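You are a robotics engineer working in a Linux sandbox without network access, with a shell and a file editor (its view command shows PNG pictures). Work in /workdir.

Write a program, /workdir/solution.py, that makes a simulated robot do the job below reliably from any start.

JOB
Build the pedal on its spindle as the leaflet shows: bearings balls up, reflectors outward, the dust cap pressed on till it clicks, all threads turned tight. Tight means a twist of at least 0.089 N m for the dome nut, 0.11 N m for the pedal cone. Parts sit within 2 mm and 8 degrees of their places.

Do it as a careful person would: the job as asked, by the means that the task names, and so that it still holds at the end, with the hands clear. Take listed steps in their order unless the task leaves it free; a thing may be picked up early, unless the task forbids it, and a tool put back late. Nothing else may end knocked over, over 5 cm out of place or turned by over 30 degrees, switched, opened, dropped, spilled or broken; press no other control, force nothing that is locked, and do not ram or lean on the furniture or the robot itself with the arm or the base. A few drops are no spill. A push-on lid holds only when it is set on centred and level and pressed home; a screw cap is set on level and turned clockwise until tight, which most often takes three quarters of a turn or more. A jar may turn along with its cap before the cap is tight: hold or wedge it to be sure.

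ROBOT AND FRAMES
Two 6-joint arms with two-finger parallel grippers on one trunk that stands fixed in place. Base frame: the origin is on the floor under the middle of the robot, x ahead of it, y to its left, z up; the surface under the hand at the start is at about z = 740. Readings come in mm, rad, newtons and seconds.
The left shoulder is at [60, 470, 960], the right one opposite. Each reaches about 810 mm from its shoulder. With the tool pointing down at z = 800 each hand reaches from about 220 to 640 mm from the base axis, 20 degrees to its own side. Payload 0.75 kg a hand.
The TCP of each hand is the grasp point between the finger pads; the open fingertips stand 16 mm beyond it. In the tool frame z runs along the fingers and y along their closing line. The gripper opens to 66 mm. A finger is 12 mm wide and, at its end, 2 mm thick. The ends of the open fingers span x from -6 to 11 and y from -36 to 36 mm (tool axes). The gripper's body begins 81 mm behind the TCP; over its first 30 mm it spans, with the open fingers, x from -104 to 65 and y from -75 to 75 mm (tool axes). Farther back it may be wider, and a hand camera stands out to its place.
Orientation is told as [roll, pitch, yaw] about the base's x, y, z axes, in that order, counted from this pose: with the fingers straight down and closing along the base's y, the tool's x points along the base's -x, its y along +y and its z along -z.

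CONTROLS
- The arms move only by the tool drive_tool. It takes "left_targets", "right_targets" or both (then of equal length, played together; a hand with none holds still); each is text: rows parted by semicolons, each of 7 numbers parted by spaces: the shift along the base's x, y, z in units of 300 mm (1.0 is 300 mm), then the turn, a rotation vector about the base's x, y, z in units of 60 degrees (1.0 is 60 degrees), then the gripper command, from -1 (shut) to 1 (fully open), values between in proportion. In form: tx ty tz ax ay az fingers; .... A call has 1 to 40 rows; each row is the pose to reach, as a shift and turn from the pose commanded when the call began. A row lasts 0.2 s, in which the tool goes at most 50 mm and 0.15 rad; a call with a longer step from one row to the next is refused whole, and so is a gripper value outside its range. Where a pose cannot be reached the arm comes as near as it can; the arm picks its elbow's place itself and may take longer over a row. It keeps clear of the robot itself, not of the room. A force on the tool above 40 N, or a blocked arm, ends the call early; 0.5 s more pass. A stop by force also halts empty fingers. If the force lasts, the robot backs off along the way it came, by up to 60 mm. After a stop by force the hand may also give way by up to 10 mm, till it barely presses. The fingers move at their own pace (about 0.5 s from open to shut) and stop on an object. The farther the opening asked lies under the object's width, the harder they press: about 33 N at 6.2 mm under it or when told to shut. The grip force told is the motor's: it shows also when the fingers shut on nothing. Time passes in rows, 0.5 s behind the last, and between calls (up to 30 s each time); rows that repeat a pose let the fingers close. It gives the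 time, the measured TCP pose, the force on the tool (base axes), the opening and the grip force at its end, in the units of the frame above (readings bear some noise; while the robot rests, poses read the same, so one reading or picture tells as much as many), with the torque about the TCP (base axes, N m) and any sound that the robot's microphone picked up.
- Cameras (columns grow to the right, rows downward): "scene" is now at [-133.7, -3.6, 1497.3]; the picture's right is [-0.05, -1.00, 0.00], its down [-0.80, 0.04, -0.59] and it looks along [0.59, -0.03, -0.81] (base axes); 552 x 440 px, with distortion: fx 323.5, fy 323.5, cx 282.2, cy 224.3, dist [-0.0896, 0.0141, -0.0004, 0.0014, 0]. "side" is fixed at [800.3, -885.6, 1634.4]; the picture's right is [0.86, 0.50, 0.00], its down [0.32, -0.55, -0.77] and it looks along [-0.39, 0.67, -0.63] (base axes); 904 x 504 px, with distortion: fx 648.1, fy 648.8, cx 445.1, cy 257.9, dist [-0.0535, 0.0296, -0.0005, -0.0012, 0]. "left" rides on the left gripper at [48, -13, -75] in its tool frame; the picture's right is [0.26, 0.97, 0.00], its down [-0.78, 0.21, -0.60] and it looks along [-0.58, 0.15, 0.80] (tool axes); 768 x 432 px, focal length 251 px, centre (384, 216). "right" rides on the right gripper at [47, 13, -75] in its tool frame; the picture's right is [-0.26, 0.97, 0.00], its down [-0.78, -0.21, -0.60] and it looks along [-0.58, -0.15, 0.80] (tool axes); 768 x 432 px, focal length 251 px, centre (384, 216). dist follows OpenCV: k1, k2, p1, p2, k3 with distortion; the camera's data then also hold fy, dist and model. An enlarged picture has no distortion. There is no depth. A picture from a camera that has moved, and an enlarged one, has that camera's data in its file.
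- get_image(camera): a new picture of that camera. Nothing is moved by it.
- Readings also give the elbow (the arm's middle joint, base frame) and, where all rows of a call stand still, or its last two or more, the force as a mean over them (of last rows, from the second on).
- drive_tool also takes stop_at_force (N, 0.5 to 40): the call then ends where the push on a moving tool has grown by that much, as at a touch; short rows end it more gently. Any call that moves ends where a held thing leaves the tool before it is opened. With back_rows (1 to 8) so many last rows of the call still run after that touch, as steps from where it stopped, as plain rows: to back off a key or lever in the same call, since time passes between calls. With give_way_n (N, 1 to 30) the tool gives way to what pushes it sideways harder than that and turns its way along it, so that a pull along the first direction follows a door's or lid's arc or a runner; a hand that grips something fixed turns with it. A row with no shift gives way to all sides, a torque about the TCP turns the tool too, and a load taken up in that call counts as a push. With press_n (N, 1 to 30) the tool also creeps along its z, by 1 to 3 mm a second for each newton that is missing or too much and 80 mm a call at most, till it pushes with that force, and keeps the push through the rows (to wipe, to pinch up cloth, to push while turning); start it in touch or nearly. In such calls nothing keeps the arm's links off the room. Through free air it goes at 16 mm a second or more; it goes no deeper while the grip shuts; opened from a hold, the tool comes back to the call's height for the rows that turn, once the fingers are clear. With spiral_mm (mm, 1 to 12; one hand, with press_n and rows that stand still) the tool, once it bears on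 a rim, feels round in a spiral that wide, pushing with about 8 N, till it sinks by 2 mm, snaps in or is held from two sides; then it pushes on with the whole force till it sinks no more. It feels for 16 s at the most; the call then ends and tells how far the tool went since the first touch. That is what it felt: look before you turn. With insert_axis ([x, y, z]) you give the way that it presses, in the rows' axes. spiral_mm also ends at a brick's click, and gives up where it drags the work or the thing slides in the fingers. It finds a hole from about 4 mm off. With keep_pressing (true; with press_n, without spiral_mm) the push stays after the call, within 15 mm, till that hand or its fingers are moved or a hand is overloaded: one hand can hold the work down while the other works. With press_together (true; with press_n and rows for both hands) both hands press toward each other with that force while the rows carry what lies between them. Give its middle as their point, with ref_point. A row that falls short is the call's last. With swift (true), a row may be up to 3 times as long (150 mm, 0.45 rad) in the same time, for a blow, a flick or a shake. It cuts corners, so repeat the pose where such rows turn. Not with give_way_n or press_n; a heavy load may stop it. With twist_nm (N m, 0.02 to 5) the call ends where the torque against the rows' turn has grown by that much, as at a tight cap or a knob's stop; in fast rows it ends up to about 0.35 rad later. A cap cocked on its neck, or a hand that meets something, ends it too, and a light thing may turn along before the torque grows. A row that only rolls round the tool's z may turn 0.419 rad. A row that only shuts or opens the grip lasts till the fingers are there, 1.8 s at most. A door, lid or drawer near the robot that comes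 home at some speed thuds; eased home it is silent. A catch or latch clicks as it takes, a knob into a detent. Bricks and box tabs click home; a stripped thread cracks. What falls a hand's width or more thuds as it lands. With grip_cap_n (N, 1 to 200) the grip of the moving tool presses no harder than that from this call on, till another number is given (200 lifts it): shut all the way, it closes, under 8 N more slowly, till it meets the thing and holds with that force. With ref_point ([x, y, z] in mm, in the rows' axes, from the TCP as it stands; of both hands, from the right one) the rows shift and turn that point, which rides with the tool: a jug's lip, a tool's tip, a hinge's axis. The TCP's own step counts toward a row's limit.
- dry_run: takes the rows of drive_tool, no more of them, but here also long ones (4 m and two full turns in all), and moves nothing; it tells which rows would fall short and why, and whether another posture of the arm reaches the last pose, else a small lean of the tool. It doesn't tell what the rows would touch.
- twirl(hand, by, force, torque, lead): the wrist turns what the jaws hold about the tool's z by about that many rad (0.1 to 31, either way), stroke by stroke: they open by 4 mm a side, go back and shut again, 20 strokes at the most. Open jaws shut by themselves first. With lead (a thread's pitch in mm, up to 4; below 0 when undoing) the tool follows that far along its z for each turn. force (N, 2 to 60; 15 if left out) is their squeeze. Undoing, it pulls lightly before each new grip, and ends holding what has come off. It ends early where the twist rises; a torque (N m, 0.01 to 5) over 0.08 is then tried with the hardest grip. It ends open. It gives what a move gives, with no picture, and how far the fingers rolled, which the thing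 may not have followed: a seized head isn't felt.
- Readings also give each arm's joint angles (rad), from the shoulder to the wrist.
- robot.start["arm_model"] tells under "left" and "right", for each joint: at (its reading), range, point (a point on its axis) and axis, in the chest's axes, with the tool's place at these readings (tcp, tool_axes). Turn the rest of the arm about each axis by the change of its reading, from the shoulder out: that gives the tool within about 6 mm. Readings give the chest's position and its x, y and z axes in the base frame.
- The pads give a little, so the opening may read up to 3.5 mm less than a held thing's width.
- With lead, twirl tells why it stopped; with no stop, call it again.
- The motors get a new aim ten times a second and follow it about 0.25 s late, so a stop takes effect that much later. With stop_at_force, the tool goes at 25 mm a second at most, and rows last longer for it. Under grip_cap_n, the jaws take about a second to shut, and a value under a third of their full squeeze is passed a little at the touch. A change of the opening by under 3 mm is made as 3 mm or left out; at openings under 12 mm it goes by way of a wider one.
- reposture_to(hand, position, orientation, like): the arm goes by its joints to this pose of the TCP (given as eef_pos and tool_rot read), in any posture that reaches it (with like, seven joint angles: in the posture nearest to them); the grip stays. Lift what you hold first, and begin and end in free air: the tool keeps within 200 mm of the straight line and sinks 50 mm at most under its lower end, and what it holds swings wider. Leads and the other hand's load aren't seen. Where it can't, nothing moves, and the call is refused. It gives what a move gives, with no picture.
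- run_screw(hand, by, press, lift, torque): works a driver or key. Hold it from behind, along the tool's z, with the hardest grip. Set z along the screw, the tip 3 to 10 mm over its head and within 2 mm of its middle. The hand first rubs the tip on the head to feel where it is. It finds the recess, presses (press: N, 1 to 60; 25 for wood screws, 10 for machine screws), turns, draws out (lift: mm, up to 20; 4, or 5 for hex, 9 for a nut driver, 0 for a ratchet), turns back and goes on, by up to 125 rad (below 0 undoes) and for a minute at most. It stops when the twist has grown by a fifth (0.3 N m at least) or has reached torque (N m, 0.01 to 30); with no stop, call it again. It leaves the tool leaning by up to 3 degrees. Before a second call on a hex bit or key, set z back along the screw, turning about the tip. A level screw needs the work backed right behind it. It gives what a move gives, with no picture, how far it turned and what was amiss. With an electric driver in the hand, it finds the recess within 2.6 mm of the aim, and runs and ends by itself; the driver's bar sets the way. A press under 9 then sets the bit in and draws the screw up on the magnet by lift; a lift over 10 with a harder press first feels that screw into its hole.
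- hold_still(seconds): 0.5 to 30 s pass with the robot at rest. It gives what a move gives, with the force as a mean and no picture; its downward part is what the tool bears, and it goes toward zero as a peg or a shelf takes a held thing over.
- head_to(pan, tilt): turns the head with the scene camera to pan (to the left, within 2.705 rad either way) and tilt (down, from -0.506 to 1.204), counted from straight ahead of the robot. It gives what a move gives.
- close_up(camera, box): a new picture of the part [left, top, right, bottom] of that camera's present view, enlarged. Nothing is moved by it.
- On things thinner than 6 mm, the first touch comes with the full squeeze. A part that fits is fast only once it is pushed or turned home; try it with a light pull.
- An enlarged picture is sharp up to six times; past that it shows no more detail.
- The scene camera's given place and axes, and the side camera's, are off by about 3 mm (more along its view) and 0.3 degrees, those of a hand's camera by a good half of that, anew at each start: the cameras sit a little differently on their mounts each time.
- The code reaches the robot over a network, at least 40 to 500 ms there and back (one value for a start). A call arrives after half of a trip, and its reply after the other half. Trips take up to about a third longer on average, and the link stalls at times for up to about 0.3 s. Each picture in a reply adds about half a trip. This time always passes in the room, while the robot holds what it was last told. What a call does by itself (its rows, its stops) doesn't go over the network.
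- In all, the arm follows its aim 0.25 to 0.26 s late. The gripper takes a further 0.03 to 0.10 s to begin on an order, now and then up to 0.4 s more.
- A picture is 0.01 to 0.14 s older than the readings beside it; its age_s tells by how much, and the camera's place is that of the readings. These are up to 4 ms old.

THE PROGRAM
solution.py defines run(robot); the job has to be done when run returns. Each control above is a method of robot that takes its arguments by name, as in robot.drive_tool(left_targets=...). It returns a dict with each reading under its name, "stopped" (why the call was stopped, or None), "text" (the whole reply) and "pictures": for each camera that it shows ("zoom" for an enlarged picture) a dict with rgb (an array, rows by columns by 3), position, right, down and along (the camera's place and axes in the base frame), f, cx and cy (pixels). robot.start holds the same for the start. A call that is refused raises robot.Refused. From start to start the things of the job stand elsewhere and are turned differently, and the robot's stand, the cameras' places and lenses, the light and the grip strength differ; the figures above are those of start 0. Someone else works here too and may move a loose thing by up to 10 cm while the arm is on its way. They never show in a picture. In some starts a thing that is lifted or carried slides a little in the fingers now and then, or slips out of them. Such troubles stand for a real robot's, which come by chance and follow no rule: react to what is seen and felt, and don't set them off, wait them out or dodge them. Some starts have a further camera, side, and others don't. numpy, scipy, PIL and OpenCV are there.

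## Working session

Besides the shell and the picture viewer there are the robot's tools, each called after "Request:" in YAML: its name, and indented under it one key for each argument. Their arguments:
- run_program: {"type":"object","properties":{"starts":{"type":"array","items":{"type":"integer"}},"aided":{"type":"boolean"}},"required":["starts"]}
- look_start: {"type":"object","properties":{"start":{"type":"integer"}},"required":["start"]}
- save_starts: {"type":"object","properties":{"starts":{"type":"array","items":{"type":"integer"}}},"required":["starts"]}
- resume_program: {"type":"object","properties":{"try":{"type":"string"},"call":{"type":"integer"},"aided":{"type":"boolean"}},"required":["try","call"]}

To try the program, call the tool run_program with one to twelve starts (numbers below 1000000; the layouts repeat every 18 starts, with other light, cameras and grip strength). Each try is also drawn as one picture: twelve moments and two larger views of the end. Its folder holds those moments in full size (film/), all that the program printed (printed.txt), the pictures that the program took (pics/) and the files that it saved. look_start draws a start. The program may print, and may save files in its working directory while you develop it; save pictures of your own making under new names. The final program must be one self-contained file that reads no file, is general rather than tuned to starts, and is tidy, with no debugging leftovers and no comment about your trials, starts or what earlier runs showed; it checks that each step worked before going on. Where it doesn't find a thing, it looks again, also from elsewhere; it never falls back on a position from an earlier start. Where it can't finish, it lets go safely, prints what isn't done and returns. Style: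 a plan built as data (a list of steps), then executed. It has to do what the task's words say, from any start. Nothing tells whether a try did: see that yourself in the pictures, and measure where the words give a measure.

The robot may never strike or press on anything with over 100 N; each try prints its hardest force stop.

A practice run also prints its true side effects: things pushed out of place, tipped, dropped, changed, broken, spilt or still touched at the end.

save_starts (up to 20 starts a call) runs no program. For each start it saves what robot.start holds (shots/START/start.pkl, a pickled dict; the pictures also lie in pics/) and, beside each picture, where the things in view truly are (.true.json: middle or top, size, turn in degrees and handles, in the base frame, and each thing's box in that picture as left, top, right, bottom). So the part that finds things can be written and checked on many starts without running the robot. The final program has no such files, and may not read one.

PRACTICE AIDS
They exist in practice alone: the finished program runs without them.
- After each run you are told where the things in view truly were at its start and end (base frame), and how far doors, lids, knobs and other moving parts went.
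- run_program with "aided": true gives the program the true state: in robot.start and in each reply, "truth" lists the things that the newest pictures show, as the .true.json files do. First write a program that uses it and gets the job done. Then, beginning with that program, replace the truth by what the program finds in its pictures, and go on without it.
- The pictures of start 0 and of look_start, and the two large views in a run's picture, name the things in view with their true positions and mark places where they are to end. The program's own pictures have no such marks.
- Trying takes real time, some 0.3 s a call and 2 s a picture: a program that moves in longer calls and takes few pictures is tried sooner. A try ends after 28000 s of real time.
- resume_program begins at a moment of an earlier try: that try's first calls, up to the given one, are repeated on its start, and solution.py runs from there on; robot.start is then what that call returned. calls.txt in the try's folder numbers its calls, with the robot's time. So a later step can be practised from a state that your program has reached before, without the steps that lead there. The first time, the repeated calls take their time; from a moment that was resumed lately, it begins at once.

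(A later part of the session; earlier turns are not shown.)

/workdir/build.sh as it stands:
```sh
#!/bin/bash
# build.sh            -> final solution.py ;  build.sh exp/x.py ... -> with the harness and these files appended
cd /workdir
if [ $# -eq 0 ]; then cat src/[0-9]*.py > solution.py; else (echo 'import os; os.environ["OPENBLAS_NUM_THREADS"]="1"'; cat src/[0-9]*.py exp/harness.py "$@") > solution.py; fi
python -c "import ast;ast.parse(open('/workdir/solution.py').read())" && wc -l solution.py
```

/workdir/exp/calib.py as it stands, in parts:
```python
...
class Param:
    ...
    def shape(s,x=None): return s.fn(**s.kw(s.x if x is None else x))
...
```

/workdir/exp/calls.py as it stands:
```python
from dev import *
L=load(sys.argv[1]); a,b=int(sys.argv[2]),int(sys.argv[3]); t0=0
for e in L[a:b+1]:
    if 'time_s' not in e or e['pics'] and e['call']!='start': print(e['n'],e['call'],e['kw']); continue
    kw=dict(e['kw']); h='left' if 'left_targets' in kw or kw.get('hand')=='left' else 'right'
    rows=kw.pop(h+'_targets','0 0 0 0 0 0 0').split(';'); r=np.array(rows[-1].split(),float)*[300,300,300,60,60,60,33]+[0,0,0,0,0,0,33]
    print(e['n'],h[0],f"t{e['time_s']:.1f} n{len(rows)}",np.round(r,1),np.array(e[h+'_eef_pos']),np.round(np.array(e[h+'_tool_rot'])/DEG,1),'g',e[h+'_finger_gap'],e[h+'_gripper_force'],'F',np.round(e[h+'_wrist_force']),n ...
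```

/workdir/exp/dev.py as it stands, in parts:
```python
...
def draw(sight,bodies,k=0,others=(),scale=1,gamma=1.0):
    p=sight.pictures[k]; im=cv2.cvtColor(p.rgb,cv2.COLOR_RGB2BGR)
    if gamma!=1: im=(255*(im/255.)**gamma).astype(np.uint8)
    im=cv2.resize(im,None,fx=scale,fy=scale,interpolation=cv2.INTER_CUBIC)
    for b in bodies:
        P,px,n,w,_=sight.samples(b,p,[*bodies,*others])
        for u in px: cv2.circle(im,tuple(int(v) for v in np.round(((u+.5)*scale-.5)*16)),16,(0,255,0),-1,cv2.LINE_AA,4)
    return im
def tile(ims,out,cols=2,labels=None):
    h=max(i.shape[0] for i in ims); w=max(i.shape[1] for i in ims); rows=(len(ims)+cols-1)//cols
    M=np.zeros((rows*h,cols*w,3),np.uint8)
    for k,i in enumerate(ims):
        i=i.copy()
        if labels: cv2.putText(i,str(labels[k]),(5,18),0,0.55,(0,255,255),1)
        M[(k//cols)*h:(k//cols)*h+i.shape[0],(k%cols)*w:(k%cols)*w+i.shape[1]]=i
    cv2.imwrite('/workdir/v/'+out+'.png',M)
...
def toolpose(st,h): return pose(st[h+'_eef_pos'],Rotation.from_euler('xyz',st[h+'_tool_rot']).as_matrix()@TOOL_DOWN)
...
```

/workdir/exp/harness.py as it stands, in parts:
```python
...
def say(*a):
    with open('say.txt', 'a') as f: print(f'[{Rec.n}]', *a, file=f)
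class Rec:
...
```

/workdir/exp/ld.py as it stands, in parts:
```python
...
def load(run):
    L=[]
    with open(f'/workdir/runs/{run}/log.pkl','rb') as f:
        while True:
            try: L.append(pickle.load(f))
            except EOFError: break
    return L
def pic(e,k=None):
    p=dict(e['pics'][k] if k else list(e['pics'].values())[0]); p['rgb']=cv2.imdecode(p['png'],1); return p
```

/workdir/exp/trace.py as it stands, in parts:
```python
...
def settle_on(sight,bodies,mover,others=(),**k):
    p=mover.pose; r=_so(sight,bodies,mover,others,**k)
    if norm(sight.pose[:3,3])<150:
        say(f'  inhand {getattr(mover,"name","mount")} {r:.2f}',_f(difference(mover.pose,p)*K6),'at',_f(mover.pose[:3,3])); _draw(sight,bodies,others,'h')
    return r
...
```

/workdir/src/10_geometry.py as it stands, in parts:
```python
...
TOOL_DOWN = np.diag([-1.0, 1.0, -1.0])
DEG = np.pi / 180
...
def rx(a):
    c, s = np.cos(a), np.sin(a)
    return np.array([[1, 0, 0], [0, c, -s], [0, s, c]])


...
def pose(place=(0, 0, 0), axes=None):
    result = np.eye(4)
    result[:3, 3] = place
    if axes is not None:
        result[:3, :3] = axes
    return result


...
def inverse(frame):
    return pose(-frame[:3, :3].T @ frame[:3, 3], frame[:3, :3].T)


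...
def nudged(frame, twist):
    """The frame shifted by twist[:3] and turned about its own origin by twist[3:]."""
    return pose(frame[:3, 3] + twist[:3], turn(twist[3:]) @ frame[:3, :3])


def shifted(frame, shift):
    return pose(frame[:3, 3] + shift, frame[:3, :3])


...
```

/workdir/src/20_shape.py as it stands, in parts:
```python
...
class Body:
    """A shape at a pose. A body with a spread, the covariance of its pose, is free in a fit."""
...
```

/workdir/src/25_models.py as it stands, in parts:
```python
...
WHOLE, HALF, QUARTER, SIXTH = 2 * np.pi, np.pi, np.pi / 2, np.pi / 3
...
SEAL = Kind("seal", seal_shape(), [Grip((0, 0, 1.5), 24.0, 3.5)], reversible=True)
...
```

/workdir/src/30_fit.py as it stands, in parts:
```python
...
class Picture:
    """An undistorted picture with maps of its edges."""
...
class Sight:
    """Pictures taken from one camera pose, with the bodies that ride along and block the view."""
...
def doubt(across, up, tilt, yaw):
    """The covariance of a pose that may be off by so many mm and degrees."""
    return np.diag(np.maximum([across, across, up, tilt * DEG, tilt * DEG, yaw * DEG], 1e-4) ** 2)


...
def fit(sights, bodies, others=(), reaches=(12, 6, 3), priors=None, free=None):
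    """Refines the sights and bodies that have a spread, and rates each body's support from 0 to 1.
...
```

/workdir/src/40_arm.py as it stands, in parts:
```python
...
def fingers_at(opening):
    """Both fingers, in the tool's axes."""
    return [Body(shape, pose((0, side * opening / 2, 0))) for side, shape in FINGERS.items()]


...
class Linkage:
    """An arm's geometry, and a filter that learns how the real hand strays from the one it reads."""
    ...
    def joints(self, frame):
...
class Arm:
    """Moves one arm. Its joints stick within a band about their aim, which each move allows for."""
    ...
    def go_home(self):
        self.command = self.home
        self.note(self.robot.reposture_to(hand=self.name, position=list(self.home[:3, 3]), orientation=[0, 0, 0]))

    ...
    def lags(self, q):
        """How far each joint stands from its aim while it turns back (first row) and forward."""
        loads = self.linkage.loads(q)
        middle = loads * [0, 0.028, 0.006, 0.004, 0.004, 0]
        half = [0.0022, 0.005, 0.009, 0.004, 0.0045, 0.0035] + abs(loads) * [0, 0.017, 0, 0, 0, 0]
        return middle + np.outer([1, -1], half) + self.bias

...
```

```bash
cd /workdir/exp && python calls.py 016_start0 26 40 | cut -c1-220; grep -n "" ../runs/016_start8/say.txt | sed -n 18,140p | cut -c1-200
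```

```text
26 r t36.4 n1 [ 5.8  4.3  4.5  0.5 -1.  -0.2 29.2] [376.1 -72.4 785.3] [  2.5 -30.2  89.9] g 29.1 0.1 F [-5. -5. -2.] -0.25  
27 r t37.7 n2 [-1.9 -1.6 -1.5 -0.3  0.3 -0.  12.2] [375.6 -72.1 785.5] [  2.5 -30.4  90.1] g 21.4 31.0 F [8. 7. 0.] 0.3  
28 r t40.0 n8 [-44.9  44.2   0.1   0.5   0.3   2.3  12.2] [345.  -43.3 783.3] [  2.3 -30.   91.5] g 21.7 30.8 F [ -0. -18.   3.] 0.25  
29 r t42.5 n8 [-30.5  29.6   1.4   0.1  -0.   -0.1  12.2] [326.6 -19.6 786.2] [  1.3 -30.1  92.4] g 12.1 0.5 F [3. 2. 1.] 0.16  stopped in row 7 (right hand): the held 
30 r t43.3 n1 [ 3.8  4.9 15.2  1.4  0.  -1.9 12.2] [327.  -19.5 786.8] [  2.6 -30.2  90. ] g 12.1 0.1 F [ 1.  2. -7.] -0.14  
31 r t44.4 n2 [ 0.4  0.1  0.6  0.2  0.   0.1 29.2] [327.4 -19.9 786.7] [  2.6 -30.1  89.9] g 29.1 0.1 F [ 1.  0. -8.] -0.14  
32 r t47.7 n13 [ -0.2 -53.6  91.9   0.1  -0.3  -0.   29.2] [330.3 -64.4 884.6] [  1.8 -31.5  90.5] g 29.1 0.0 F [ 9.  9. -6.] -0.19  
33 r t51.6 n16 [ -31.  -413.8  118.7  -24.8   26.1  -90.3   29.2] [ 299.8 -476.5 1019.6] [ 0.8 -0.1 -1.6] g 29.1 0.2 F [-7.  0. -6.] 0.03  
34 close_up {'camera': 'scene', 'box': [205, 192, 373, 326]}
35 close_up {'camera': 'scene', 'box': [248, 216, 340, 290]}
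36 r t56.7 n13 [  19.1  297.2 -174.3    0.5   -0.6   55.2   44. ] [ 317.7 -185.3  846.5] [ 1.2 -0.2 52.6] g 44.0 0.1 F [-7. -8.  3.] -0.03  
37 get_image {'camera': 'right'}
38 close_up {'camera': 'right', 'box': [309, 63, 450, 142]}
39 r t59.5 n7 [ -3.3  -7.  -47.9  -0.8   1.3  -0.6  32. ] [ 316.6 -187.4  801.5] [ 1.3  0.2 52.7] g 32.2 0.1 F [2. 2. 5.] 0.05  
40 get_image {'camera': 'right'}
18:[14]   match outer plate 0.81 [361 314 759] tilt 0
19:[14]   match studded plate 0.70 [521 272 747] tilt 8
20:[14]   match barrel 0.84 [423 227 749] tilt 0
21:[15] ===== survey  real 39 cpu 19
22:[15] PLAN jig: left w21.2 pitch30 pick lean30 az-102 put lean30 az-102 at [306 -2 740] final=False cost 0.5 cpu 0.1
23:[16]   travel [402 51 840] miss [1 -1 -0 0 0 -0] cpu 0.0
24:[17]   inhand mount 0.95 [3.1 1.2 -2.4 -0.1 0.0 0.0] at [49.9 -11.6 -78.4]
25:[18]  look jig 0.82 [2.2 -3.6 -1.1 0.9 0.3 -2.6]
26:[19]   glide [-0.4 0.8 -0.1 0.2 -0.0 0.1] F [-10 10 4] 29.1
27:[20]  look jig 0.84 [-0.4 -0.3 0.0 0.0 0.0 -0.0]
28:[20]   settle 0 [-0.2 0.1 -1.9 0.1 -0.1 0.1]
29:[21]   glide [-1.3 0.3 0.1 0.1 0.0 0.2] F [-9 10 5] 29.1
30:[22]  look jig 0.81 [0.3 0.1 0.2 0.0 -0.1 0.0]
31:[30]   settle 8 [-0.5 -0.8 -0.2 0.0 0.4 0.3]
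32:[31]   fingers 12.2 -> 21.3 31.0N [-0.4 0.1 0.2 0.0 0.1 -0.1]
33:[32]   glide [-2.4 -1.8 1.0 -0.2 0.5 0.3] F [22 -7 -6] 21.6
34:[33]   glide [2.2 0.9 0.9 -0.2 0.3 0.6] F [19 -11 -9] 19.2
35:[34]   ! drive_tool stopped in row 1 (left hand): the held thing left the tool; the commanded pose is now the measured one
36:[34]   glide [-6.7 0.3 -3.6 0.2 0.2 1.2] F [-3 3 -0] 12.2
37:[36]   settle 2 [-0.2 0.6 -4.0 0.2 -0.4 0.1]
38:[37]   fingers 29.2 -> 29.1 0.1N [2.3 -0.2 1.3 -0.1 -0.2 0.0]
39:[38]   glide [-1.6 5.9 -11.1 1.2 0.8 0.1] F [8 -11 -5] 29.1
40:[39]   travel [300 480 1010] miss [-2 5 -13 -1 1 0] cpu 0.0
41:[41] jig at [318.72  13.39 740.  ] -106.5075855029001
42:[41] PLAN jig: left w21.2 pitch30 pick lean30 az-107 put lean30 az-107 at [309 -7 740] final=False cost 2.4 cpu 0.0
43:[42]   travel [328 45 840] miss [-2 4 -9 1 1 0] cpu 0.0
44:[43]  look jig 0.84 [-0.1 0.9 -0.7 -0.2 0.1 -0.0]
45:[44]   glide [-0.7 3.3 -8.3 0.9 0.4 0.0] F [-6 10 4] 29.1
46:[45]  look jig 0.85 [-0.0 -0.1 0.3 0.1 -0.0 0.0]
47:[52]   settle 7 [-1.1 1.9 -5.3 0.5 0.3 -0.3]
48:[53]   glide [-1.7 4.3 -6.6 0.8 0.4 -0.2] F [-7 11 4] 29.1
49:[54]  look jig 0.86 [0.1 -0.2 -0.3 0.1 -0.1 0.0]
50:[68]   settle 14 [-1.0 1.5 -4.7 0.1 0.4 -0.3]
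51:[69]   fingers 12.2 -> 21.3 30.4N [-1.0 -0.1 0.2 0.2 -0.0 -0.1]
52:[70]   ! drive_tool stopped in row 5 (left hand): the held thing left the tool; the commanded pose is now the measured one
53:[70]   glide [6.2 11.6 -9.1 0.9 0.9 1.1] F [-4 6 -0] 10.4
54:[72]   settle 2 [-1.6 0.7 -9.0 1.0 0.6 -0.3]
55:[73]   fingers 29.2 -> 27.3 0.0N [0.9 -0.0 0.9 -0.1 -0.2 -0.1]
56:[74]   glide [-3.6 3.5 -12.8 1.2 0.9 0.1] F [8 -10 -4] 29.6
57:[75]   travel [300 480 1010] miss [-4 4 -10 -1 1 0] cpu 0.0
58:[77] jig at [311.02  -0.58 740.  ] -107.7219153086388
59:[77] ===== 0  real 101 cpu 23
60:[77] PLAN seal: right w24.0 pitch0 pick lean0 az43 put lean0 az57 at [311 -1 774] final=True cost 1.3 cpu 0.3
61:[78]   travel [339 -137 837] miss [-1 -0 1 0 -1 0] cpu 0.0
62:[79]   inhand mount 0.95 [-2.4 -0.1 2.4 0.0 -0.0 -0.0] at [45.1 12.0 -72.3]
63:[81]  look mat 0.77 [2.8 -5.3 -1.3 -2.2 -1.9 1.9]
64:[81]   refit seal 0.83 [-0.3 0.2 -0.2 0.0 -0.1 -0.0]
65:[82]   glide [-0.7 1.2 0.9 0.5 -0.5 0.2] F [2 2 5] 32.0
66:[84]  look mat 0.76 [0.2 -0.2 -0.4 0.0 0.0 -0.1]
67:[84]   refit seal 0.84 [-0.1 0.3 0.1 0.0 -0.2 -0.0]
68:[85]   settle 1 [-1.6 0.3 -2.1 0.3 -0.7 0.1]
69:[86]   glide [-1.2 0.3 1.3 0.4 -0.5 0.0] F [2 2 5] 32.0
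70:[88]  look mat 0.78 [0.2 -0.6 -0.6 -0.0 -0.0 0.0]
71:[88]   refit seal 0.83 [0.2 0.2 0.4 0.0 -0.3 -0.0]
72:[94]   settle 6 [-1.1 0.1 -0.3 0.0 -1.0 -0.3]
73:[95]   fingers 15.0 -> 22.4 32.3N [1.2 1.0 1.7 0.0 -0.0 0.0]
74:[96]   glide [-3.2 -1.6 -1.4 0.4 -0.0 0.1] F [-2 -1 -8] 22.4
75:[97]   inhand seal 0.66 [-1.2 -0.1 -1.5 0.2 -1.4 0.0] at [4.6 -0.1 14.6]
76:[98]   travel [314 4 905] miss [1 -1 0 0 0 -0] cpu 0.0
77:[100]  look jig 0.81 [-1.8 -1.0 -1.9 -0.4 -0.1 0.0]
78:[100]   inhand seal 0.61 [-0.0 -0.0 -0.0 0.1 -0.1 0.0] at [4.6 -0.1 14.6]
79:[100]   >> off seat [-2.4 0.2 115.4 -0.7 -0.4 0.0] depth 95.3
80:[101]   glide [-1.4 -1.5 0.0 0.3 -0.2 -0.0] F [1 3 4] 22.4
81:[115]   settle 14 [0.2 0.3 -1.6 0.4 -0.2 -0.1]
82:[117]  look jig 0.83 [0.1 -0.2 -0.0 -0.0 0.0 -0.0]
83:[117]   inhand seal 0.61 [-0.0 -0.0 0.1 0.1 -0.5 0.0] at [4.6 -0.2 14.7]
84:[117]   >> off seat [0.2 -0.1 99.4 0.2 -0.2 0.1] depth 95.3
85:[122]   settle 5 [0.2 -0.3 0.6 0.2 -0.2 -0.0]
86:[124]  look jig 0.83 [0.0 0.2 0.1 0.1 0.0 0.0]
87:[124]   inhand seal 0.60 [-0.0 -0.1 0.1 0.1 -0.8 0.0] at [4.5 -0.3 14.7]
88:[124]   >> off seat [0.1 0.9 97.2 0.8 -0.5 0.0] depth 95.3
89:[124]   settle 0 [0.1 -0.5 0.6 -0.5 0.3 -0.0]
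90:[127]  look jig 0.80 [0.3 -0.1 -0.2 -0.2 0.1 -0.0]
91:[127]   inhand seal 0.62 [-0.1 -0.0 0.2 0.1 0.2 0.0] at [4.4 -0.3 14.9]
92:[127]   >> off seat [0.2 0.4 92.3 -0.4 0.2 0.1] depth 95.3
93:[128]   ! drive_tool stopped in row 21 (right hand): the held thing left the tool; the commanded pose is now the measured one
94:[128]   glide [0.6 -0.4 1.3 0.1 -0.3 -0.1] F [-4 -9 -0] 14.6
95:[128] TROUBLE stopped in row 21 (right hand): the held thing left the tool; the commanded pose is now the measured one
96:[128] Traceback (most recent call last):
97:  File "solution.py", line 2013, in run
98:    snapshot(w,k); carry_out(w,step)
99:                   ~~~~~~~~~^^^^^^^^
100:  File "solution.py", line 1912, in carry_out
101:    return step.action(worker, part, move, step)
102:           ~~~~~~~~~~~^^^^^^^^^^^^^^^^^^^^^^^^^^
103:  File "solution.py", line 1849, in slip_on
104:    self.lower(move, step, self.engage(move, step))
105:    ~~~~~~~~~~^^^^^^^^^^^^^^^^^^^^^^^^^^^^^^^^^^^^^
106:  File "solution.py", line 1832, in lower
107:    self.expect(arm.glide(raised(hand, drop if height < drop + 20 else drop + 9), 4, free=False))
108:    ~~~~~~~~~~~^^^^^^^^^^^^^^^^^^^^^^^^^^^^^^^^^^^^^^^^^^^^^^^^^^^^^^^^^^^^^^^^^^^^^^^^^^^^^^^^^^
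109:  File "solution.py", line 1665, in expect
110:    raise Trouble(stopped)
111:<run_path>.Trouble: stopped in row 21 (right hand): the held thing left the tool; the commanded pose is now the measured one
112:
```

```bash
cd /workdir && ls runs/016_start8 runs/016_start8/film runs/016_start8/ov | head -80; cat runs/016_start8/printed.txt | tail -20; cd exp; python calls.py 016_start8 118 130 | cut -c1-220; tail -3 ../runs/016_start8/calls.txt | cut -c1-1500
```

```text
runs/016_start8:
calls.txt
film
film.png
log.pkl
ov
pics
printed.txt
say.txt
snap_15.pkl
snap_77.pkl
solution.py

runs/016_start8/film:
00_0s.png
01_5s.png
02_25s.png
03_37s.png
04_48s.png
05_61s.png
06_78s.png
07_88s.png
08_100s.png
09_112s.png
10_132s.png
11_142s.png

runs/016_start8/ov:
0009_mbea.jpg
0009_mref.jpg
0009_msea.jpg
0010_mbea.jpg
0011_mbea.jpg
0011_mdom.jpg
0011_mdus.jpg
0011_mwas.jpg
0012_mdom.jpg
0013_mcon.jpg
0013_mdom.jpg
0014_mbar.jpg
0014_mout.jpg
0014_mstu.jpg
0014_mtre.jpg
0017_h.jpg
0018_w.jpg
0020_w.jpg
0022_w.jpg
0043_w.jpg
0045_w.jpg
0054_w.jpg
0079_h.jpg
0081_r.jpg
0081_w.jpg
0084_r.jpg
0084_w.jpg
0088_r.jpg
0088_w.jpg
0097_h.jpg
0100_h.jpg
0100_w.jpg
0117_h.jpg
0117_w.jpg
0124_h.jpg
0124_w.jpg
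0127_h.jpg
0127_w.jpg
118 r t131.4 n1 [ 0.7  1.3 -9.4 -0.7  0.4  0.  15. ] [311.3  11.  886.8] [ 3.5  2.2 56.7] g 22.4 32.7 F [-11. -20.  -2.] -0.02  
119 r t132.2 n1 [-0.7 -1.6 22.2  1.3 -0.8  0.  15. ] [310.2   9.  887.2] [ 3.5  3.  56.7] g 22.4 32.5 F [-1. -1. -7.] -0.04  
120 r t133.0 n1 [ 2.2  3.8  4.6  0.7 -0.3 -0.  15. ] [311.9  11.3 891.9] [ 3.5  2.3 56.8] g 22.4 32.4 F [-2. -2. -7.] -0.03  
121 r t133.9 n1 [ -3.6  -4.2 -16.2  -2.2   1.6   0.1  15. ] [309.8   9.8 890.5] [ 3.8  3.  56.8] g 22.4 32.5 F [1. 4. 1.] -0.01  
122 r t134.7 n1 [ 1.6  1.8 12.7  2.2 -1.3 -0.1 15. ] [310.2  10.3 888.9] [ 3.8  2.2 56.7] g 22.4 32.9 F [13. 22. -1.] -0.04  
123 get_image {'camera': 'right'}
124 close_up {'camera': 'right', 'box': [302, 122, 455, 208]}
125 r t136.6 n4 [ -0.7  -1.5 -30.4  -3.1   1.7  -0.   15. ] [310.   10.  884.3] [ 3.8  3.1 56.8] g 22.4 32.8 F [-10. -20.   1.] -0.07  
126 get_image {'camera': 'right'}
127 close_up {'camera': 'right', 'box': [303, 123, 456, 209]}
128 r t142.4 n21 [  0.   -0.5 -80.2  -0.    0.   -0.4  15. ] [309.9  10.3 803.9] [ 3.9  3.  56.3] g 14.6 0.1 F [-4. -9. -0.] -0.01  stopped in row 21 (right hand): the held
126 136.6 s get_image
127 137.0 s close_up
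128 142.4 s drive_tool
```

```bash
cd /workdir && cat tools_mont.py; python - <<'E'
import cv2,numpy as np
a=cv2.imread('runs/016_start8/ov/0127_h.jpg'); b=cv2.imread('runs/016_start8/film/11_142s.png'); print(a.shape,b.shape)
b=cv2.resize(b,(768,int(768*b.shape[0]/b.shape[1])))
cv2.imwrite('v/t.png',np.vstack([a,b]))
E
```

```text
import sys, cv2, numpy as np
def mont(files, out, cols=3, scale=1.0):
    ims=[cv2.imread(f) for f in files]
    h=max(i.shape[0] for i in ims); w=max(i.shape[1] for i in ims)
    rows=(len(ims)+cols-1)//cols
    M=np.zeros((rows*h,cols*w,3),np.uint8)
    for k,i in enumerate(ims):
        i=i.copy(); cv2.putText(i,'/'.join(files[k].split('/')[-3:]).replace('pics/',''),(5,18),0,0.55,(0,255,0),1)
        M[(k//cols)*h:(k//cols)*h+i.shape[0],(k%cols)*w:(k%cols)*w+i.shape[1]]=i
    if scale!=1: M=cv2.resize(M,None,fx=scale,fy=scale,interpolation=cv2.INTER_AREA)
    cv2.imwrite(out,M)
if __name__=='__main__':
    mont(sys.argv[4:],sys.argv[1],int(sys.argv[2]),float(sys.argv[3]))
(432, 768, 3) (400, 640, 3)
```

View /workdir/v/t.png

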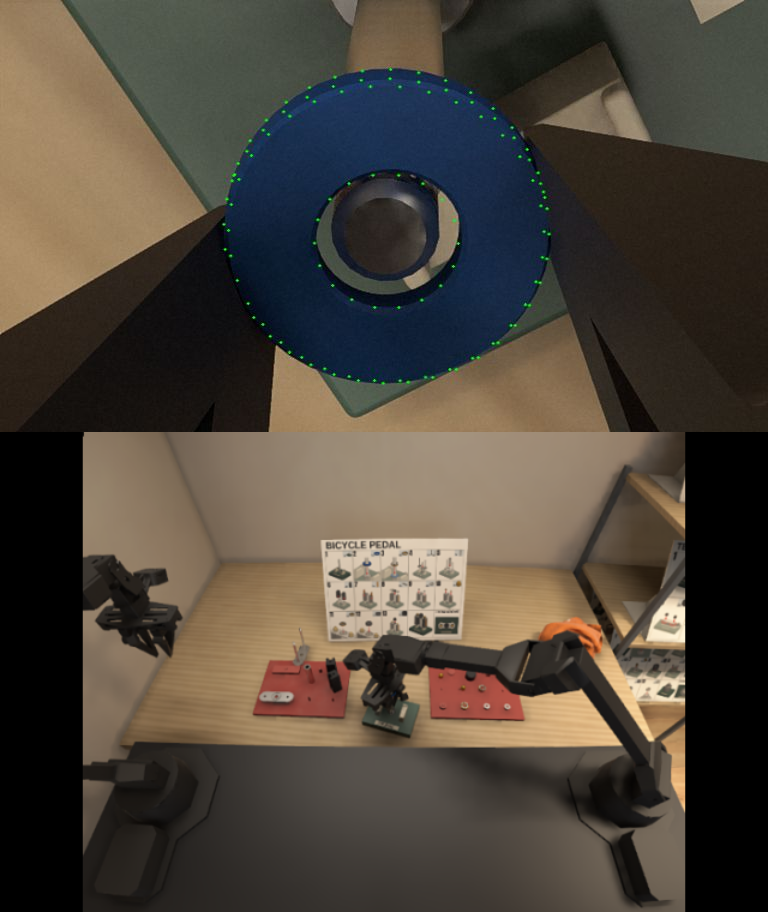

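```bash
cd /workdir && cat > exp/e11.py <<'E'
def tr(name): return [(t['centre'],t['tilt']) for t in Rec.truth if name in t['name']]
def run(robot):
    robot=Rec(robot)
    def drive(dz,g,n=1,**k):
        r=robot.drive_tool(right_targets='; '.join(f'0 0 {dz*(i+1)/n/300} 0 0 0 {2*g/66-1}' for i in range(n)),**k)
        robot.close_up(camera='right',box=[280,100,480,215])
        say(dz,g,r['right_eef_pos'],r['right_wrist_force'],r['right_finger_gap'],r['right_gripper_force'],tr('seal'),tr('spindle'))
    for k in range(4): drive(-4,15)
    drive(0,32)
    drive(0,32,3)
E
./build.sh exp/e11.py
```

```text
1954 solution.py
```

Request:
resume_program:
  try: "016_start8"
  call: 127
  aided: true

```text
start 8: the program ran to its end; ended at 143 s after 12 calls; force stops 0; side effects: none; picture: runs/017_start8/film.png
truly, at the start (base frame, mm): pedal spindle middle [393.0, 23.0, 805.0], turned -101.0 degrees; blue seal middle [335.0, -134.0, 758.0], turned -92.0 degrees; pedal bearing middle [333.0, -191.0, 760.0], turned -92.0 degrees; studded end plate middle [523.0, 278.0, 786.0], turned 175.0 degrees; pedal barrel middle [418.0, 232.0, 782.0], turned 46.0 degrees; rubber tread block middle [438.0, 171.0, 782.0], turned 5.0 degrees; amber reflector middle [448.0, -274.0, 779.0], turned -92.0 degrees; rubber tread block middle [393.0, 159.0, 782.0], turned 126.0 degrees; amber reflector middle [447.0, -322.0, 779.0], turned -92.0 degrees; outer end plate middle [356.0, 318.0, 762.0], turned -91.0 degrees; pedal washer middle [332.0, -251.0, 759.0], turned -92.0 degrees; pedal washer middle [330.0, -306.0, 759.0], turned -92.0 degrees; pedal bearing middle [391.0, -248.0, 760.0], turned -92.0 degrees; dome nut middle [395.0, -196.0, 756.0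], turned -52.0 degrees; dome nut middle [437.0, -137.0, 756.0], turned -90.0 degrees; pedal cone middle [497.0, -366.0, 744.0], turned 104.0 degrees
truly, at the end (base frame, mm): pedal spindle middle [309.0, 4.0, 805.0], turned -107.0 degrees; blue seal middle [310.0, 5.0, 856.0], turned -78.0 degrees; pedal bearing middle [333.0, -191.0, 760.0], turned -92.0 degrees; studded end plate middle [523.0, 278.0, 786.0], turned 175.0 degrees; pedal barrel middle [418.0, 232.0, 782.0], turned 46.0 degrees; rubber tread block middle [438.0, 171.0, 782.0], turned 5.0 degrees; amber reflector middle [448.0, -274.0, 779.0], turned -92.0 degrees; rubber tread block middle [393.0, 159.0, 782.0], turned 126.0 degrees; amber reflector middle [447.0, -322.0, 779.0], turned -92.0 degrees; outer end plate middle [356.0, 318.0, 762.0], turned -91.0 degrees; pedal washer middle [332.0, -251.0, 759.0], turned -92.0 degrees; pedal washer middle [330.0, -306.0, 759.0], turned -92.0 degrees; pedal bearing middle [391.0, -248.0, 760.0], turned -92.0 degrees; dome nut middle [395.0, -196.0, 756.0], turned -52.0 degrees; dome nut middle [437.0, -137.0, 756.0], turned -90.0 degrees; pedal cone middle [497.0, -366.0, 744.0], turned 104.0 degrees
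```

```bash
cd /workdir && cat runs/017_start8/say.txt; ls runs/017_start8/pics; python tools_mont.py v/t.png 2 0.6 $(ls runs/017_start8/pics/*zoom*.png | tail -6)
```

```text
[2] -4 15 [310.4, 10.3, 882.5] [-2.5, -5.0, 6.3] 22.4 32.5 [([309.0, 5.0, 867.0], 6)] [([309.0, 4.0, 805.0], 0)]
[4] -4 15 [311.3, 10.8, 879.3] [1.8, 2.6, 7.0] 22.4 32.7 [([310.0, 5.0, 863.0], 5)] [([309.0, 4.0, 805.0], 0)]
[6] -4 15 [310.9, 10.8, 876.2] [0.9, 2.1, 8.4] 22.4 32.4 [([310.0, 5.0, 860.0], 5)] [([309.0, 4.0, 805.0], 0)]
[8] -4 15 [311.0, 11.0, 871.5] [1.6, 2.1, 8.4] 22.4 32.2 [([310.0, 5.0, 856.0], 5)] [([309.0, 4.0, 805.0], 0)]
[10] 0 32 [311.5, 9.9, 866.9] [-2.4, -4.7, 2.8] 32.5 0.0 [([310.0, 5.0, 856.0], 5)] [([309.0, 4.0, 805.0], 0)]
[12] 0 32 [311.5, 9.9, 866.9] [-1.5, -4.7, 3.3] 32.5 0.1 [([310.0, 5.0, 856.0], 5)] [([309.0, 4.0, 805.0], 0)]
150_zoom.json
150_zoom.png
152_zoom.json
152_zoom.png
154_zoom.json
154_zoom.png
157_zoom.json
157_zoom.png
159_zoom.json
159_zoom.png
161_zoom.json
161_zoom.png
163_zoom.json
163_zoom.png
```

View /workdir/v/t.png

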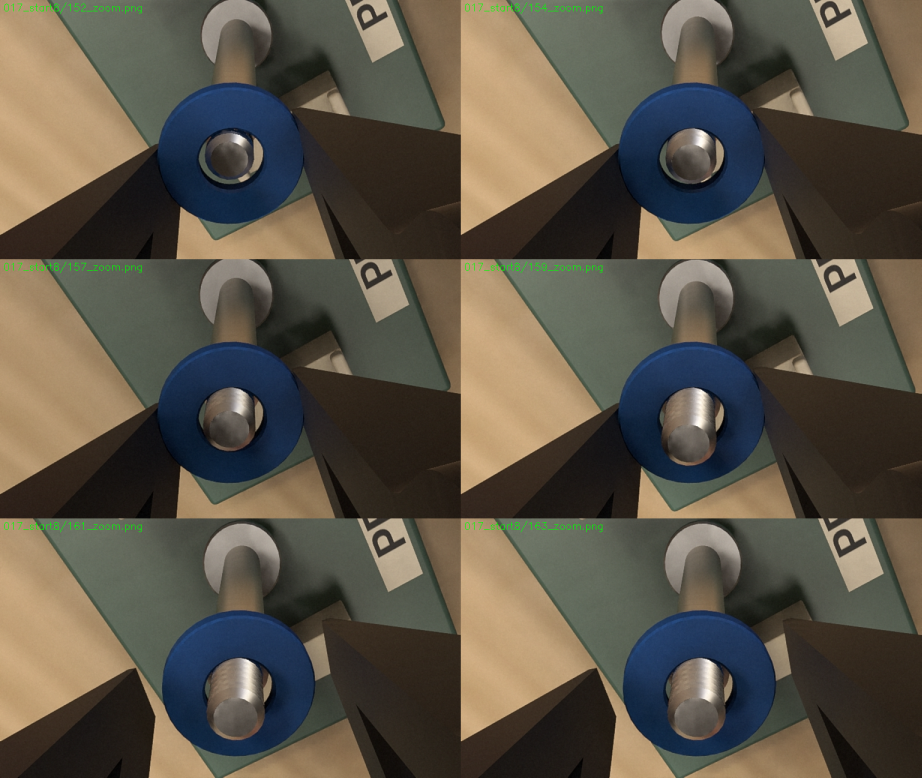

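```bash
cd /workdir/exp && cat ld.py calib.py && cat > h1.py <<'E'
from dev import *
L=load('016_start8')
st=L[0]; M=inverse(toolpose(st,'right'))@Picture(pic(st,'right')).told if 'pic' in globals() else None
M=shifted(M,[-2.4,-0.1,2.4])
for n in (81,88,97,100,117,124,127):
    print(n,[(t['centre'],t['tilt'],t['yaw']) for t in L[n].get('truth',[]) if 'seal' in t['name']])
ims=[]
for n in (97,100,127):
    p=Picture(pic(L[n],'zoom'))
    b=Body(SEAL.shape,pose((4.5,-0.1,14.7),rx(HALF)),doubt(1,1,5,1))
    s=Sight([p],M); r=settle_on(s,[b],b,fingers_at(22.4)); C=fit([s],[b],fingers_at(22.4),(3,3))[b]
    print(n,r,b.place,np.degrees(b.pose[:3,2]),np.sqrt(np.diag(C))*[1,1,1,57,57,57]); ims.append(draw(s,[b],0,fingers_at(22.4),gamma=0.55)[:,170:600])
tile(ims,'t',3)
E
python h1.py
```

```text
import pickle, cv2, numpy as np
def load(run):
    L=[]
    with open(f'/workdir/runs/{run}/log.pkl','rb') as f:
        while True:
            try: L.append(pickle.load(f))
            except EOFError: break
    return L
def pic(e,k=None):
    p=dict(e['pics'][k] if k else list(e['pics'].values())[0]); p['rgb']=cv2.imdecode(p['png'],1); return p
from dev import *
import inspect
class Param:
    def __init__(s,fn,fixed=(),sig=1.5):
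        s.fn=fn; s.d={k:p.default for k,p in inspect.signature(fn).parameters.items()}
        s.keys=[(k,i) for k,v in s.d.items() for i in (range(len(v)) if isinstance(v,tuple) else [None]) if k not in fixed and (k,i) not in fixed]
        s.x=np.array([s.d[k] if i is None else s.d[k][i] for k,i in s.keys],float); s.x0=s.x.copy(); s.sig=sig
    def kw(s,x):
        d={k:list(v) if isinstance(v,tuple) else v for k,v in s.d.items()}
        for (k,i),v in zip(s.keys,x):
            if i is None: d[k]=float(v)
            else: d[k][i]=float(v)
        return {k:tuple(v) if isinstance(v,list) else v for k,v in d.items()}
    def shape(s,x=None): return s.fn(**s.kw(s.x if x is None else x))
def bundle(sights,bodies,params,reaches=(8,5,4,3,3),which=None,verbose=True):
    "params: {body: Param}"
    free=[i for i in [*sights,*bodies] if i.spread is not None]; col={i:6*k for k,i in enumerate(free)}; n=6*len(free)
    PS=list({id(p):p for p in params.values()}.values())
    for p in PS: p.col=n; n+=len(p.x)
    means={i:i.pose for i in free}
    st=block_diag(*[np.linalg.inv(i.spread) for i in free],*[np.eye(len(p.x))*p.sig**-2 for p in PS])
    for reach in reaches:
        for p in PS:
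            p.sh=p.shape(); p.alt=[p.shape(p.x+1e-3*e) for e in np.eye(len(p.x))]
        for b,p in params.items(): b.shape=p.sh
        B=[]
        for s in sights:
            for b in (which(s) if which else bodies):
                for pic_ in s.pictures:
                    P,px,nr,w,ch=s.samples(b,pic_,which(s) if which else bodies)
                    if not len(P): continue
                    sl=np.einsum('ni,nij->nj',nr,s.pixel_rates(pic_,P)); J=np.zeros((len(P),n),np.float32)
                    for it,sg in((b,1),(s,-1)):
                        if it in col: J[:,col[it]:col[it]+6]=sg*twist_rates(sl,P,it.pose[:3,3])
                    if b in params:
                        p=params[b]; eye=carry(inverse(b.pose),s.pose[:3,3]); base=b.shape.outline(eye)[0]
                        for k,a in enumerate(p.alt):
                            q=a.outline(eye)[0]
                            if len(q)==len(base): J[:,p.col+k]=np.sum(sl*(((q-base)[ch]/1e-3)@b.pose[:3,:3].T),1)
                    w=w*np.clip(norm(sl,axis=1)/3,0.1,1)**2
                    B.append((J,w,*pic_.crossings(px,nr,reach)))
        J,w,off,cl=(np.concatenate(x) for x in zip(*B))
        import scipy.sparse as sp
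        J=sp.csr_matrix(J).astype(float)
        dr=np.concatenate([difference(i.pose,means[i]) for i in free]+[p.x-p.x0 for p in PS]); step=np.zeros(n)
        for width in np.geomspace(reach/2,max(reach/5,1.),8):
            o=cl*np.exp(-.5*((off-(J@step)[:,None])/width)**2); t=o.sum(1)+1e-9; tr=w*t/(t+.25)/(2*max(width,1.5)**2)
            A=(J.T@J.multiply(tr[:,None])).toarray()+st; step=np.linalg.solve(A,J.T@(tr*(o*off).sum(1)/t)-st@dr)
        for i,k in col.items(): i.pose=nudged(i.pose,step[k:k+6])
        for p in PS: p.x=p.x+step[p.col:p.col+len(p.x)]
    sd=np.sqrt(np.diag(np.linalg.inv(A)))
    for b,p in params.items(): b.shape=p.shape()
    if verbose:
      for p in PS: print(p.fn.__name__,' '.join(f"{k}{'' if i is None else i}={v:.2f}({e:.2f})" for (k,i),v,e in zip(p.keys,p.x,sd[p.col:])))
81 [([335.0, -134.0, 758.0], 0, -92.0)]
88 [([335.0, -134.0, 758.0], 0, -92.0)]
97 [([339.0, -132.0, 792.0], 5, -92.0)]
100 [([307.0, 4.0, 891.0], 6, -78.0)]
117 [([309.0, 4.0, 875.0], 5, -79.0)]
124 [([309.0, 5.0, 873.0], 5, -79.0)]
127 [([309.0, 4.0, 868.0], 6, -79.0)]
97 0.7750082535470939 [ 4.61 -0.27 14.45] [  1.81   4.07 -57.12] [0.21 0.09 0.4  1.41 1.15 0.99]
100 0.7688515397052001 [ 4.66 -0.25 14.35] [  1.49   4.1  -57.13] [0.2  0.09 0.39 1.34 1.15 0.99]
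127 0.7643677476857429 [ 4.69 -0.23 14.27] [  1.34   3.86 -57.15] [0.2  0.09 0.39 1.32 1.14 0.99]
```

```bash
cd /workdir/exp && cat > j1.py <<'E'
from dev import *
L=load(sys.argv[1]); h=sys.argv[2]; a,b=int(sys.argv[3]),int(sys.argv[4]); side=1 if h=='left' else -1
lk=Linkage((60,470*side,960)); cmd=toolpose(L[0],h); q=lk.joints(cmd)
class A: linkage=lk; bias=0
np.set_printoptions(precision=1,floatmode='fixed',sign=' ')
def f(v): return ' '.join(f'{x:5.1f}' for x in v)
for e in L[1:b+1]:
    kw=e['kw']
    if e['call']=='reposture_to' and kw['hand']==h: cmd=pose(kw['position'],Rotation.from_euler('xyz',kw['orientation']).as_matrix()@TOOL_DOWN)
    elif h+'_targets' in kw:
        rows=kw[h+'_targets'].split(';'); r=np.array(rows[-1].split(),float); cmd=nudged(cmd,r[:6]*np.repeat([300,60*DEG],3))
        if e['stopped']: cmd=toolpose(e,h)
    elif e['pics'] and kw.get('camera')==h:
        M=inverse(toolpose(L[0],h))@Picture(pic(L[0],h)).told if 'M' not in globals() else M
        if e['n']>=a: print(e['n'],'pic creep',f((lk.joints(Picture(pic(e)).told@inverse(M))-q)*1e3))
        continue
    else: continue
    q2=lk.joints(toolpose(e,h)); lag=q2-lk.joints(cmd); lg=Arm.lags(A,q2)
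    if e['n']>=a: print(e['n'],f'n{len(rows):2d}','moved',f((q2-q)*1e3),'| lag',f(lag*1e3),'| band pos',f((lag-lg.mean(0))/(lg[0]-lg[1])*2))
    q=q2
print(f(lg[0]*1e3),f(lg[1]*1e3))
E
python j1.py 016_start8 right 78 127
```

```text
78 n14 moved 906.8 819.7 -423.9  10.7 -410.7 154.3 | lag  -6.3  15.1   1.0   4.0   7.9   5.5 | band pos  -2.9  -0.5  -0.4   1.0   1.8   1.6
79 pic creep   0.6   2.4  -4.0  -2.7   4.5  -0.0
80 pic creep   0.5   2.5  -4.2  -2.7   4.5  -0.2
81 pic creep   0.5   2.5  -4.2  -2.7   4.5  -0.2
82 n 6 moved  -8.3  80.5  25.9  57.4 -112.9 -14.7 | lag  -1.6  14.0 -14.4  -2.2  19.8   1.8 | band pos  -0.7  -0.5  -2.1  -0.5   4.4   0.5
83 pic creep   0.2   1.9  -2.1  -0.8   2.5  -0.7
84 pic creep  -1.0   1.9  -0.8   0.3   0.6  -2.3
85 n 1 moved  -0.5   0.7  -4.7   2.1   1.9  -3.7 | lag  -7.2  25.2  -1.3   1.9  13.1  -1.5 | band pos  -3.3   0.0  -0.7   0.5   2.9  -0.4
86 n 4 moved   2.6  45.8   6.2  -3.5 -51.5   2.3 | lag  -7.9  18.3 -20.6   7.1  24.0  -8.4 | band pos  -3.6  -0.3  -2.8   1.8   5.3  -2.4
87 pic creep   0.8   1.1  -0.4  -2.7  -0.2   1.4
88 pic creep   0.2   1.8   1.4  -2.8  -2.9   0.9
89 n 1 moved   2.3   0.5  -7.1  -5.4  10.1  -0.7 | lag  -6.5  43.9  -6.9  -2.1  16.7  -2.2 | band pos  -3.0   1.0  -1.3  -0.5   3.7  -0.6
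90 n 1 moved  -1.4  -0.5  17.1  10.2 -29.6  -2.7 | lag  -3.4  50.7 -14.7  -1.4  14.7  -3.3 | band pos  -1.5   1.3  -2.1  -0.3   3.3  -0.9
91 n 1 moved  -2.0  -0.2   3.3   3.9   3.8  -4.5 | lag  -3.9  50.2  -9.2   4.6   7.9  -5.1 | band pos  -1.8   1.3  -1.5   1.2   1.8  -1.4
92 n 1 moved  -0.4   0.4  -0.9  -2.8   0.9  -1.5 | lag  -2.3  51.9   0.2  -2.1  16.2  -2.1 | band pos  -1.0   1.4  -0.5  -0.5   3.6  -0.6
93 n 1 moved  -1.3   0.0  -4.9   2.0   1.7  -0.6 | lag  -8.7  52.7  -3.7   2.7  18.0  -1.2 | band pos  -4.0   1.4  -0.9   0.7   4.0  -0.3
94 n 1 moved   0.9   0.2  -6.2  -0.2   8.3  -4.6 | lag  -7.8  51.5  -4.9   0.5  13.1  -5.1 | band pos  -3.6   1.4  -1.0   0.2   2.9  -1.5
95 n 2 moved  -0.5  -0.5  -6.7  -0.6   6.3  -0.8 | lag  -2.9  29.0  -5.3   0.0  10.9  -1.3 | band pos  -1.3   0.2  -1.1   0.0   2.4  -0.4
96 n 8 moved  -1.4 -55.6 -31.1  -7.1  90.8   6.0 | lag  -3.8  58.1  -9.1  -1.6  14.7  -1.3 | band pos  -1.7   1.7  -1.5  -0.4   3.3  -0.4
97 pic creep   0.9  -0.4   0.7  -2.0   1.3   1.5
98 n10 moved 215.8 213.7 -754.9 -10.7 573.7 -13.6 | lag  -2.2  20.1  -2.0  -1.2   8.1   7.6 | band pos  -1.0  -0.4  -0.9  -0.3   1.8   2.2
99 pic creep  -0.2   2.2  -4.3  -0.9   5.5  -1.3
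100 pic creep  -0.1   2.4  -4.6  -1.0   5.9  -1.3
101 n 5 moved  -9.4  21.1  16.9  10.6 -43.3 -10.9 | lag   0.7  28.9 -35.9  -4.0  31.4   3.9 | band pos   0.3  -0.1  -4.6  -0.9   7.0   1.1
102 n 1 moved   0.2   1.2  10.4   0.6  -4.6  -0.2 | lag  -5.9  75.3 -30.3   1.0  30.3  -0.3 | band pos  -2.7   1.9  -4.0   0.3   6.8  -0.1
103 n 1 moved   1.1  -1.0  -0.4   0.3   5.4   0.4 | lag  -0.9  66.0 -13.9   0.6  10.9   0.3 | band pos  -0.4   1.5  -2.2   0.2   2.4   0.1
104 n 1 moved  -0.9  -9.9   7.9   0.1 -12.1   0.3 | lag  -2.7  67.3 -24.6   0.4  23.8   0.3 | band pos  -1.2   1.6  -3.4   0.2   5.3   0.1
105 n 1 moved   0.8  -0.8   1.9  -0.5   6.9   0.3 | lag  -1.0  37.3 -11.9  -0.1  12.4   0.2 | band pos  -0.4   0.3  -2.0   0.0   2.8   0.1
106 n 1 moved   0.1   0.9  -3.0  -0.1   1.1   0.1 | lag  -1.7  38.7 -17.1   0.2  23.5   0.1 | band pos  -0.8   0.4  -2.5   0.1   5.2   0.0
107 n 1 moved  -0.3   1.3  -3.4  -0.0   2.1  -0.2 | lag  -2.0  38.9 -18.9   0.3  24.3  -0.2 | band pos  -0.9   0.4  -2.8   0.1   5.4  -0.1
108 n 1 moved   0.0   0.0   0.0   0.0   0.0   0.0 | lag  -1.6  37.4 -16.6   0.3  21.9  -0.1 | band pos  -0.7   0.3  -2.5   0.1   4.9  -0.0
109 n 1 moved   0.0  -0.1  -0.2  -0.0   0.3   0.0 | lag  -1.6  37.2 -16.8   0.3  22.2  -0.1 | band pos  -0.7   0.3  -2.5   0.1   5.0  -0.0
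110 n 1 moved   0.0   0.0   0.0   0.0   0.0   0.0 | lag  -1.5  37.0 -16.9   0.3  22.3  -0.1 | band pos  -0.7   0.3  -2.5   0.1   5.0  -0.0
111 n 1 moved   0.0   0.0   0.0   0.0   0.0   0.0 | lag  -1.5  36.8 -16.9   0.2  22.3  -0.1 | band pos  -0.7   0.3  -2.5   0.1   5.0  -0.0
112 n 1 moved   0.0   0.0   0.0   0.0   0.0   0.0 | lag  -1.5  36.6 -16.9   0.2  22.3  -0.1 | band pos  -0.7   0.3  -2.5   0.1   5.0  -0.0
113 n 1 moved   0.1  -0.7   1.6  -0.2  -2.8  -1.1 | lag  -1.3  35.8 -15.3   0.1  19.5  -1.1 | band pos  -0.6   0.2  -2.4   0.1   4.4  -0.3
114 n 1 moved   0.0   0.0   0.0   0.0   0.0   0.0 | lag  -1.4  36.3 -16.6   0.2  20.7  -0.1 | band pos  -0.6   0.2  -2.5   0.1   4.6  -0.0
115 n 1 moved   0.0   0.0   0.0   0.0   0.0   0.0 | lag  -1.3  36.1 -16.6   0.2  20.7  -0.1 | band pos  -0.6   0.2  -2.5   0.1   4.6  -0.0
116 pic creep   0.6   0.7  -1.2  -1.6   3.0   0.3
117 pic creep   0.6   0.7  -1.2  -1.6   3.0   0.3
118 n 1 moved   0.4  14.5 -12.3  -1.8   0.9   0.6 | lag  -0.9  23.8 -11.5  -1.6  16.2   0.6 | band pos  -0.4  -0.3  -1.9  -0.3   3.6   0.2
119 n 1 moved  -0.4   2.2  -5.0   0.9  16.7   0.5 | lag  -1.6  71.2 -24.1   1.1  21.7   0.5 | band pos  -0.7   1.7  -3.3   0.3   4.9   0.1
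120 n 1 moved  -0.3  -1.1 -14.2  -1.0   3.5  -2.0 | lag  -1.5  64.7 -13.4  -0.9  19.7  -2.0 | band pos  -0.7   1.4  -2.1  -0.2   4.4  -0.6
121 n 1 moved  -0.1   1.0   3.5   5.8   7.2  -0.2 | lag  -1.3  38.8 -15.3  -1.5  12.0  -0.3 | band pos  -0.6   0.4  -2.3  -0.3   2.7  -0.1
122 n 1 moved   0.1  -8.4  20.6  -0.7 -25.3   1.5 | lag  -1.0  67.7 -19.9  -0.3  19.0   1.4 | band pos  -0.5   1.6  -2.9   0.0   4.3   0.4
123 pic creep   0.0  -0.6   0.3  -0.9   0.8  -1.9
124 pic creep  -0.1  -0.9   1.1  -0.9   0.3  -2.1
125 n 4 moved  -0.3  16.0 -13.7   0.9  12.8  -1.6 | lag  -1.4  16.4 -12.8   1.3  17.5  -1.6 | band pos  -0.6  -0.6  -2.1   0.4   3.9  -0.5
126 pic creep   0.2   3.0  -5.3  -1.5   6.2  -0.4
127 pic creep  -0.0   3.6  -5.8  -1.4   6.4  -0.6
  2.2  54.1  14.8   3.7   4.3   3.5  -2.2   7.0  -3.2  -4.3  -4.7  -3.5
```

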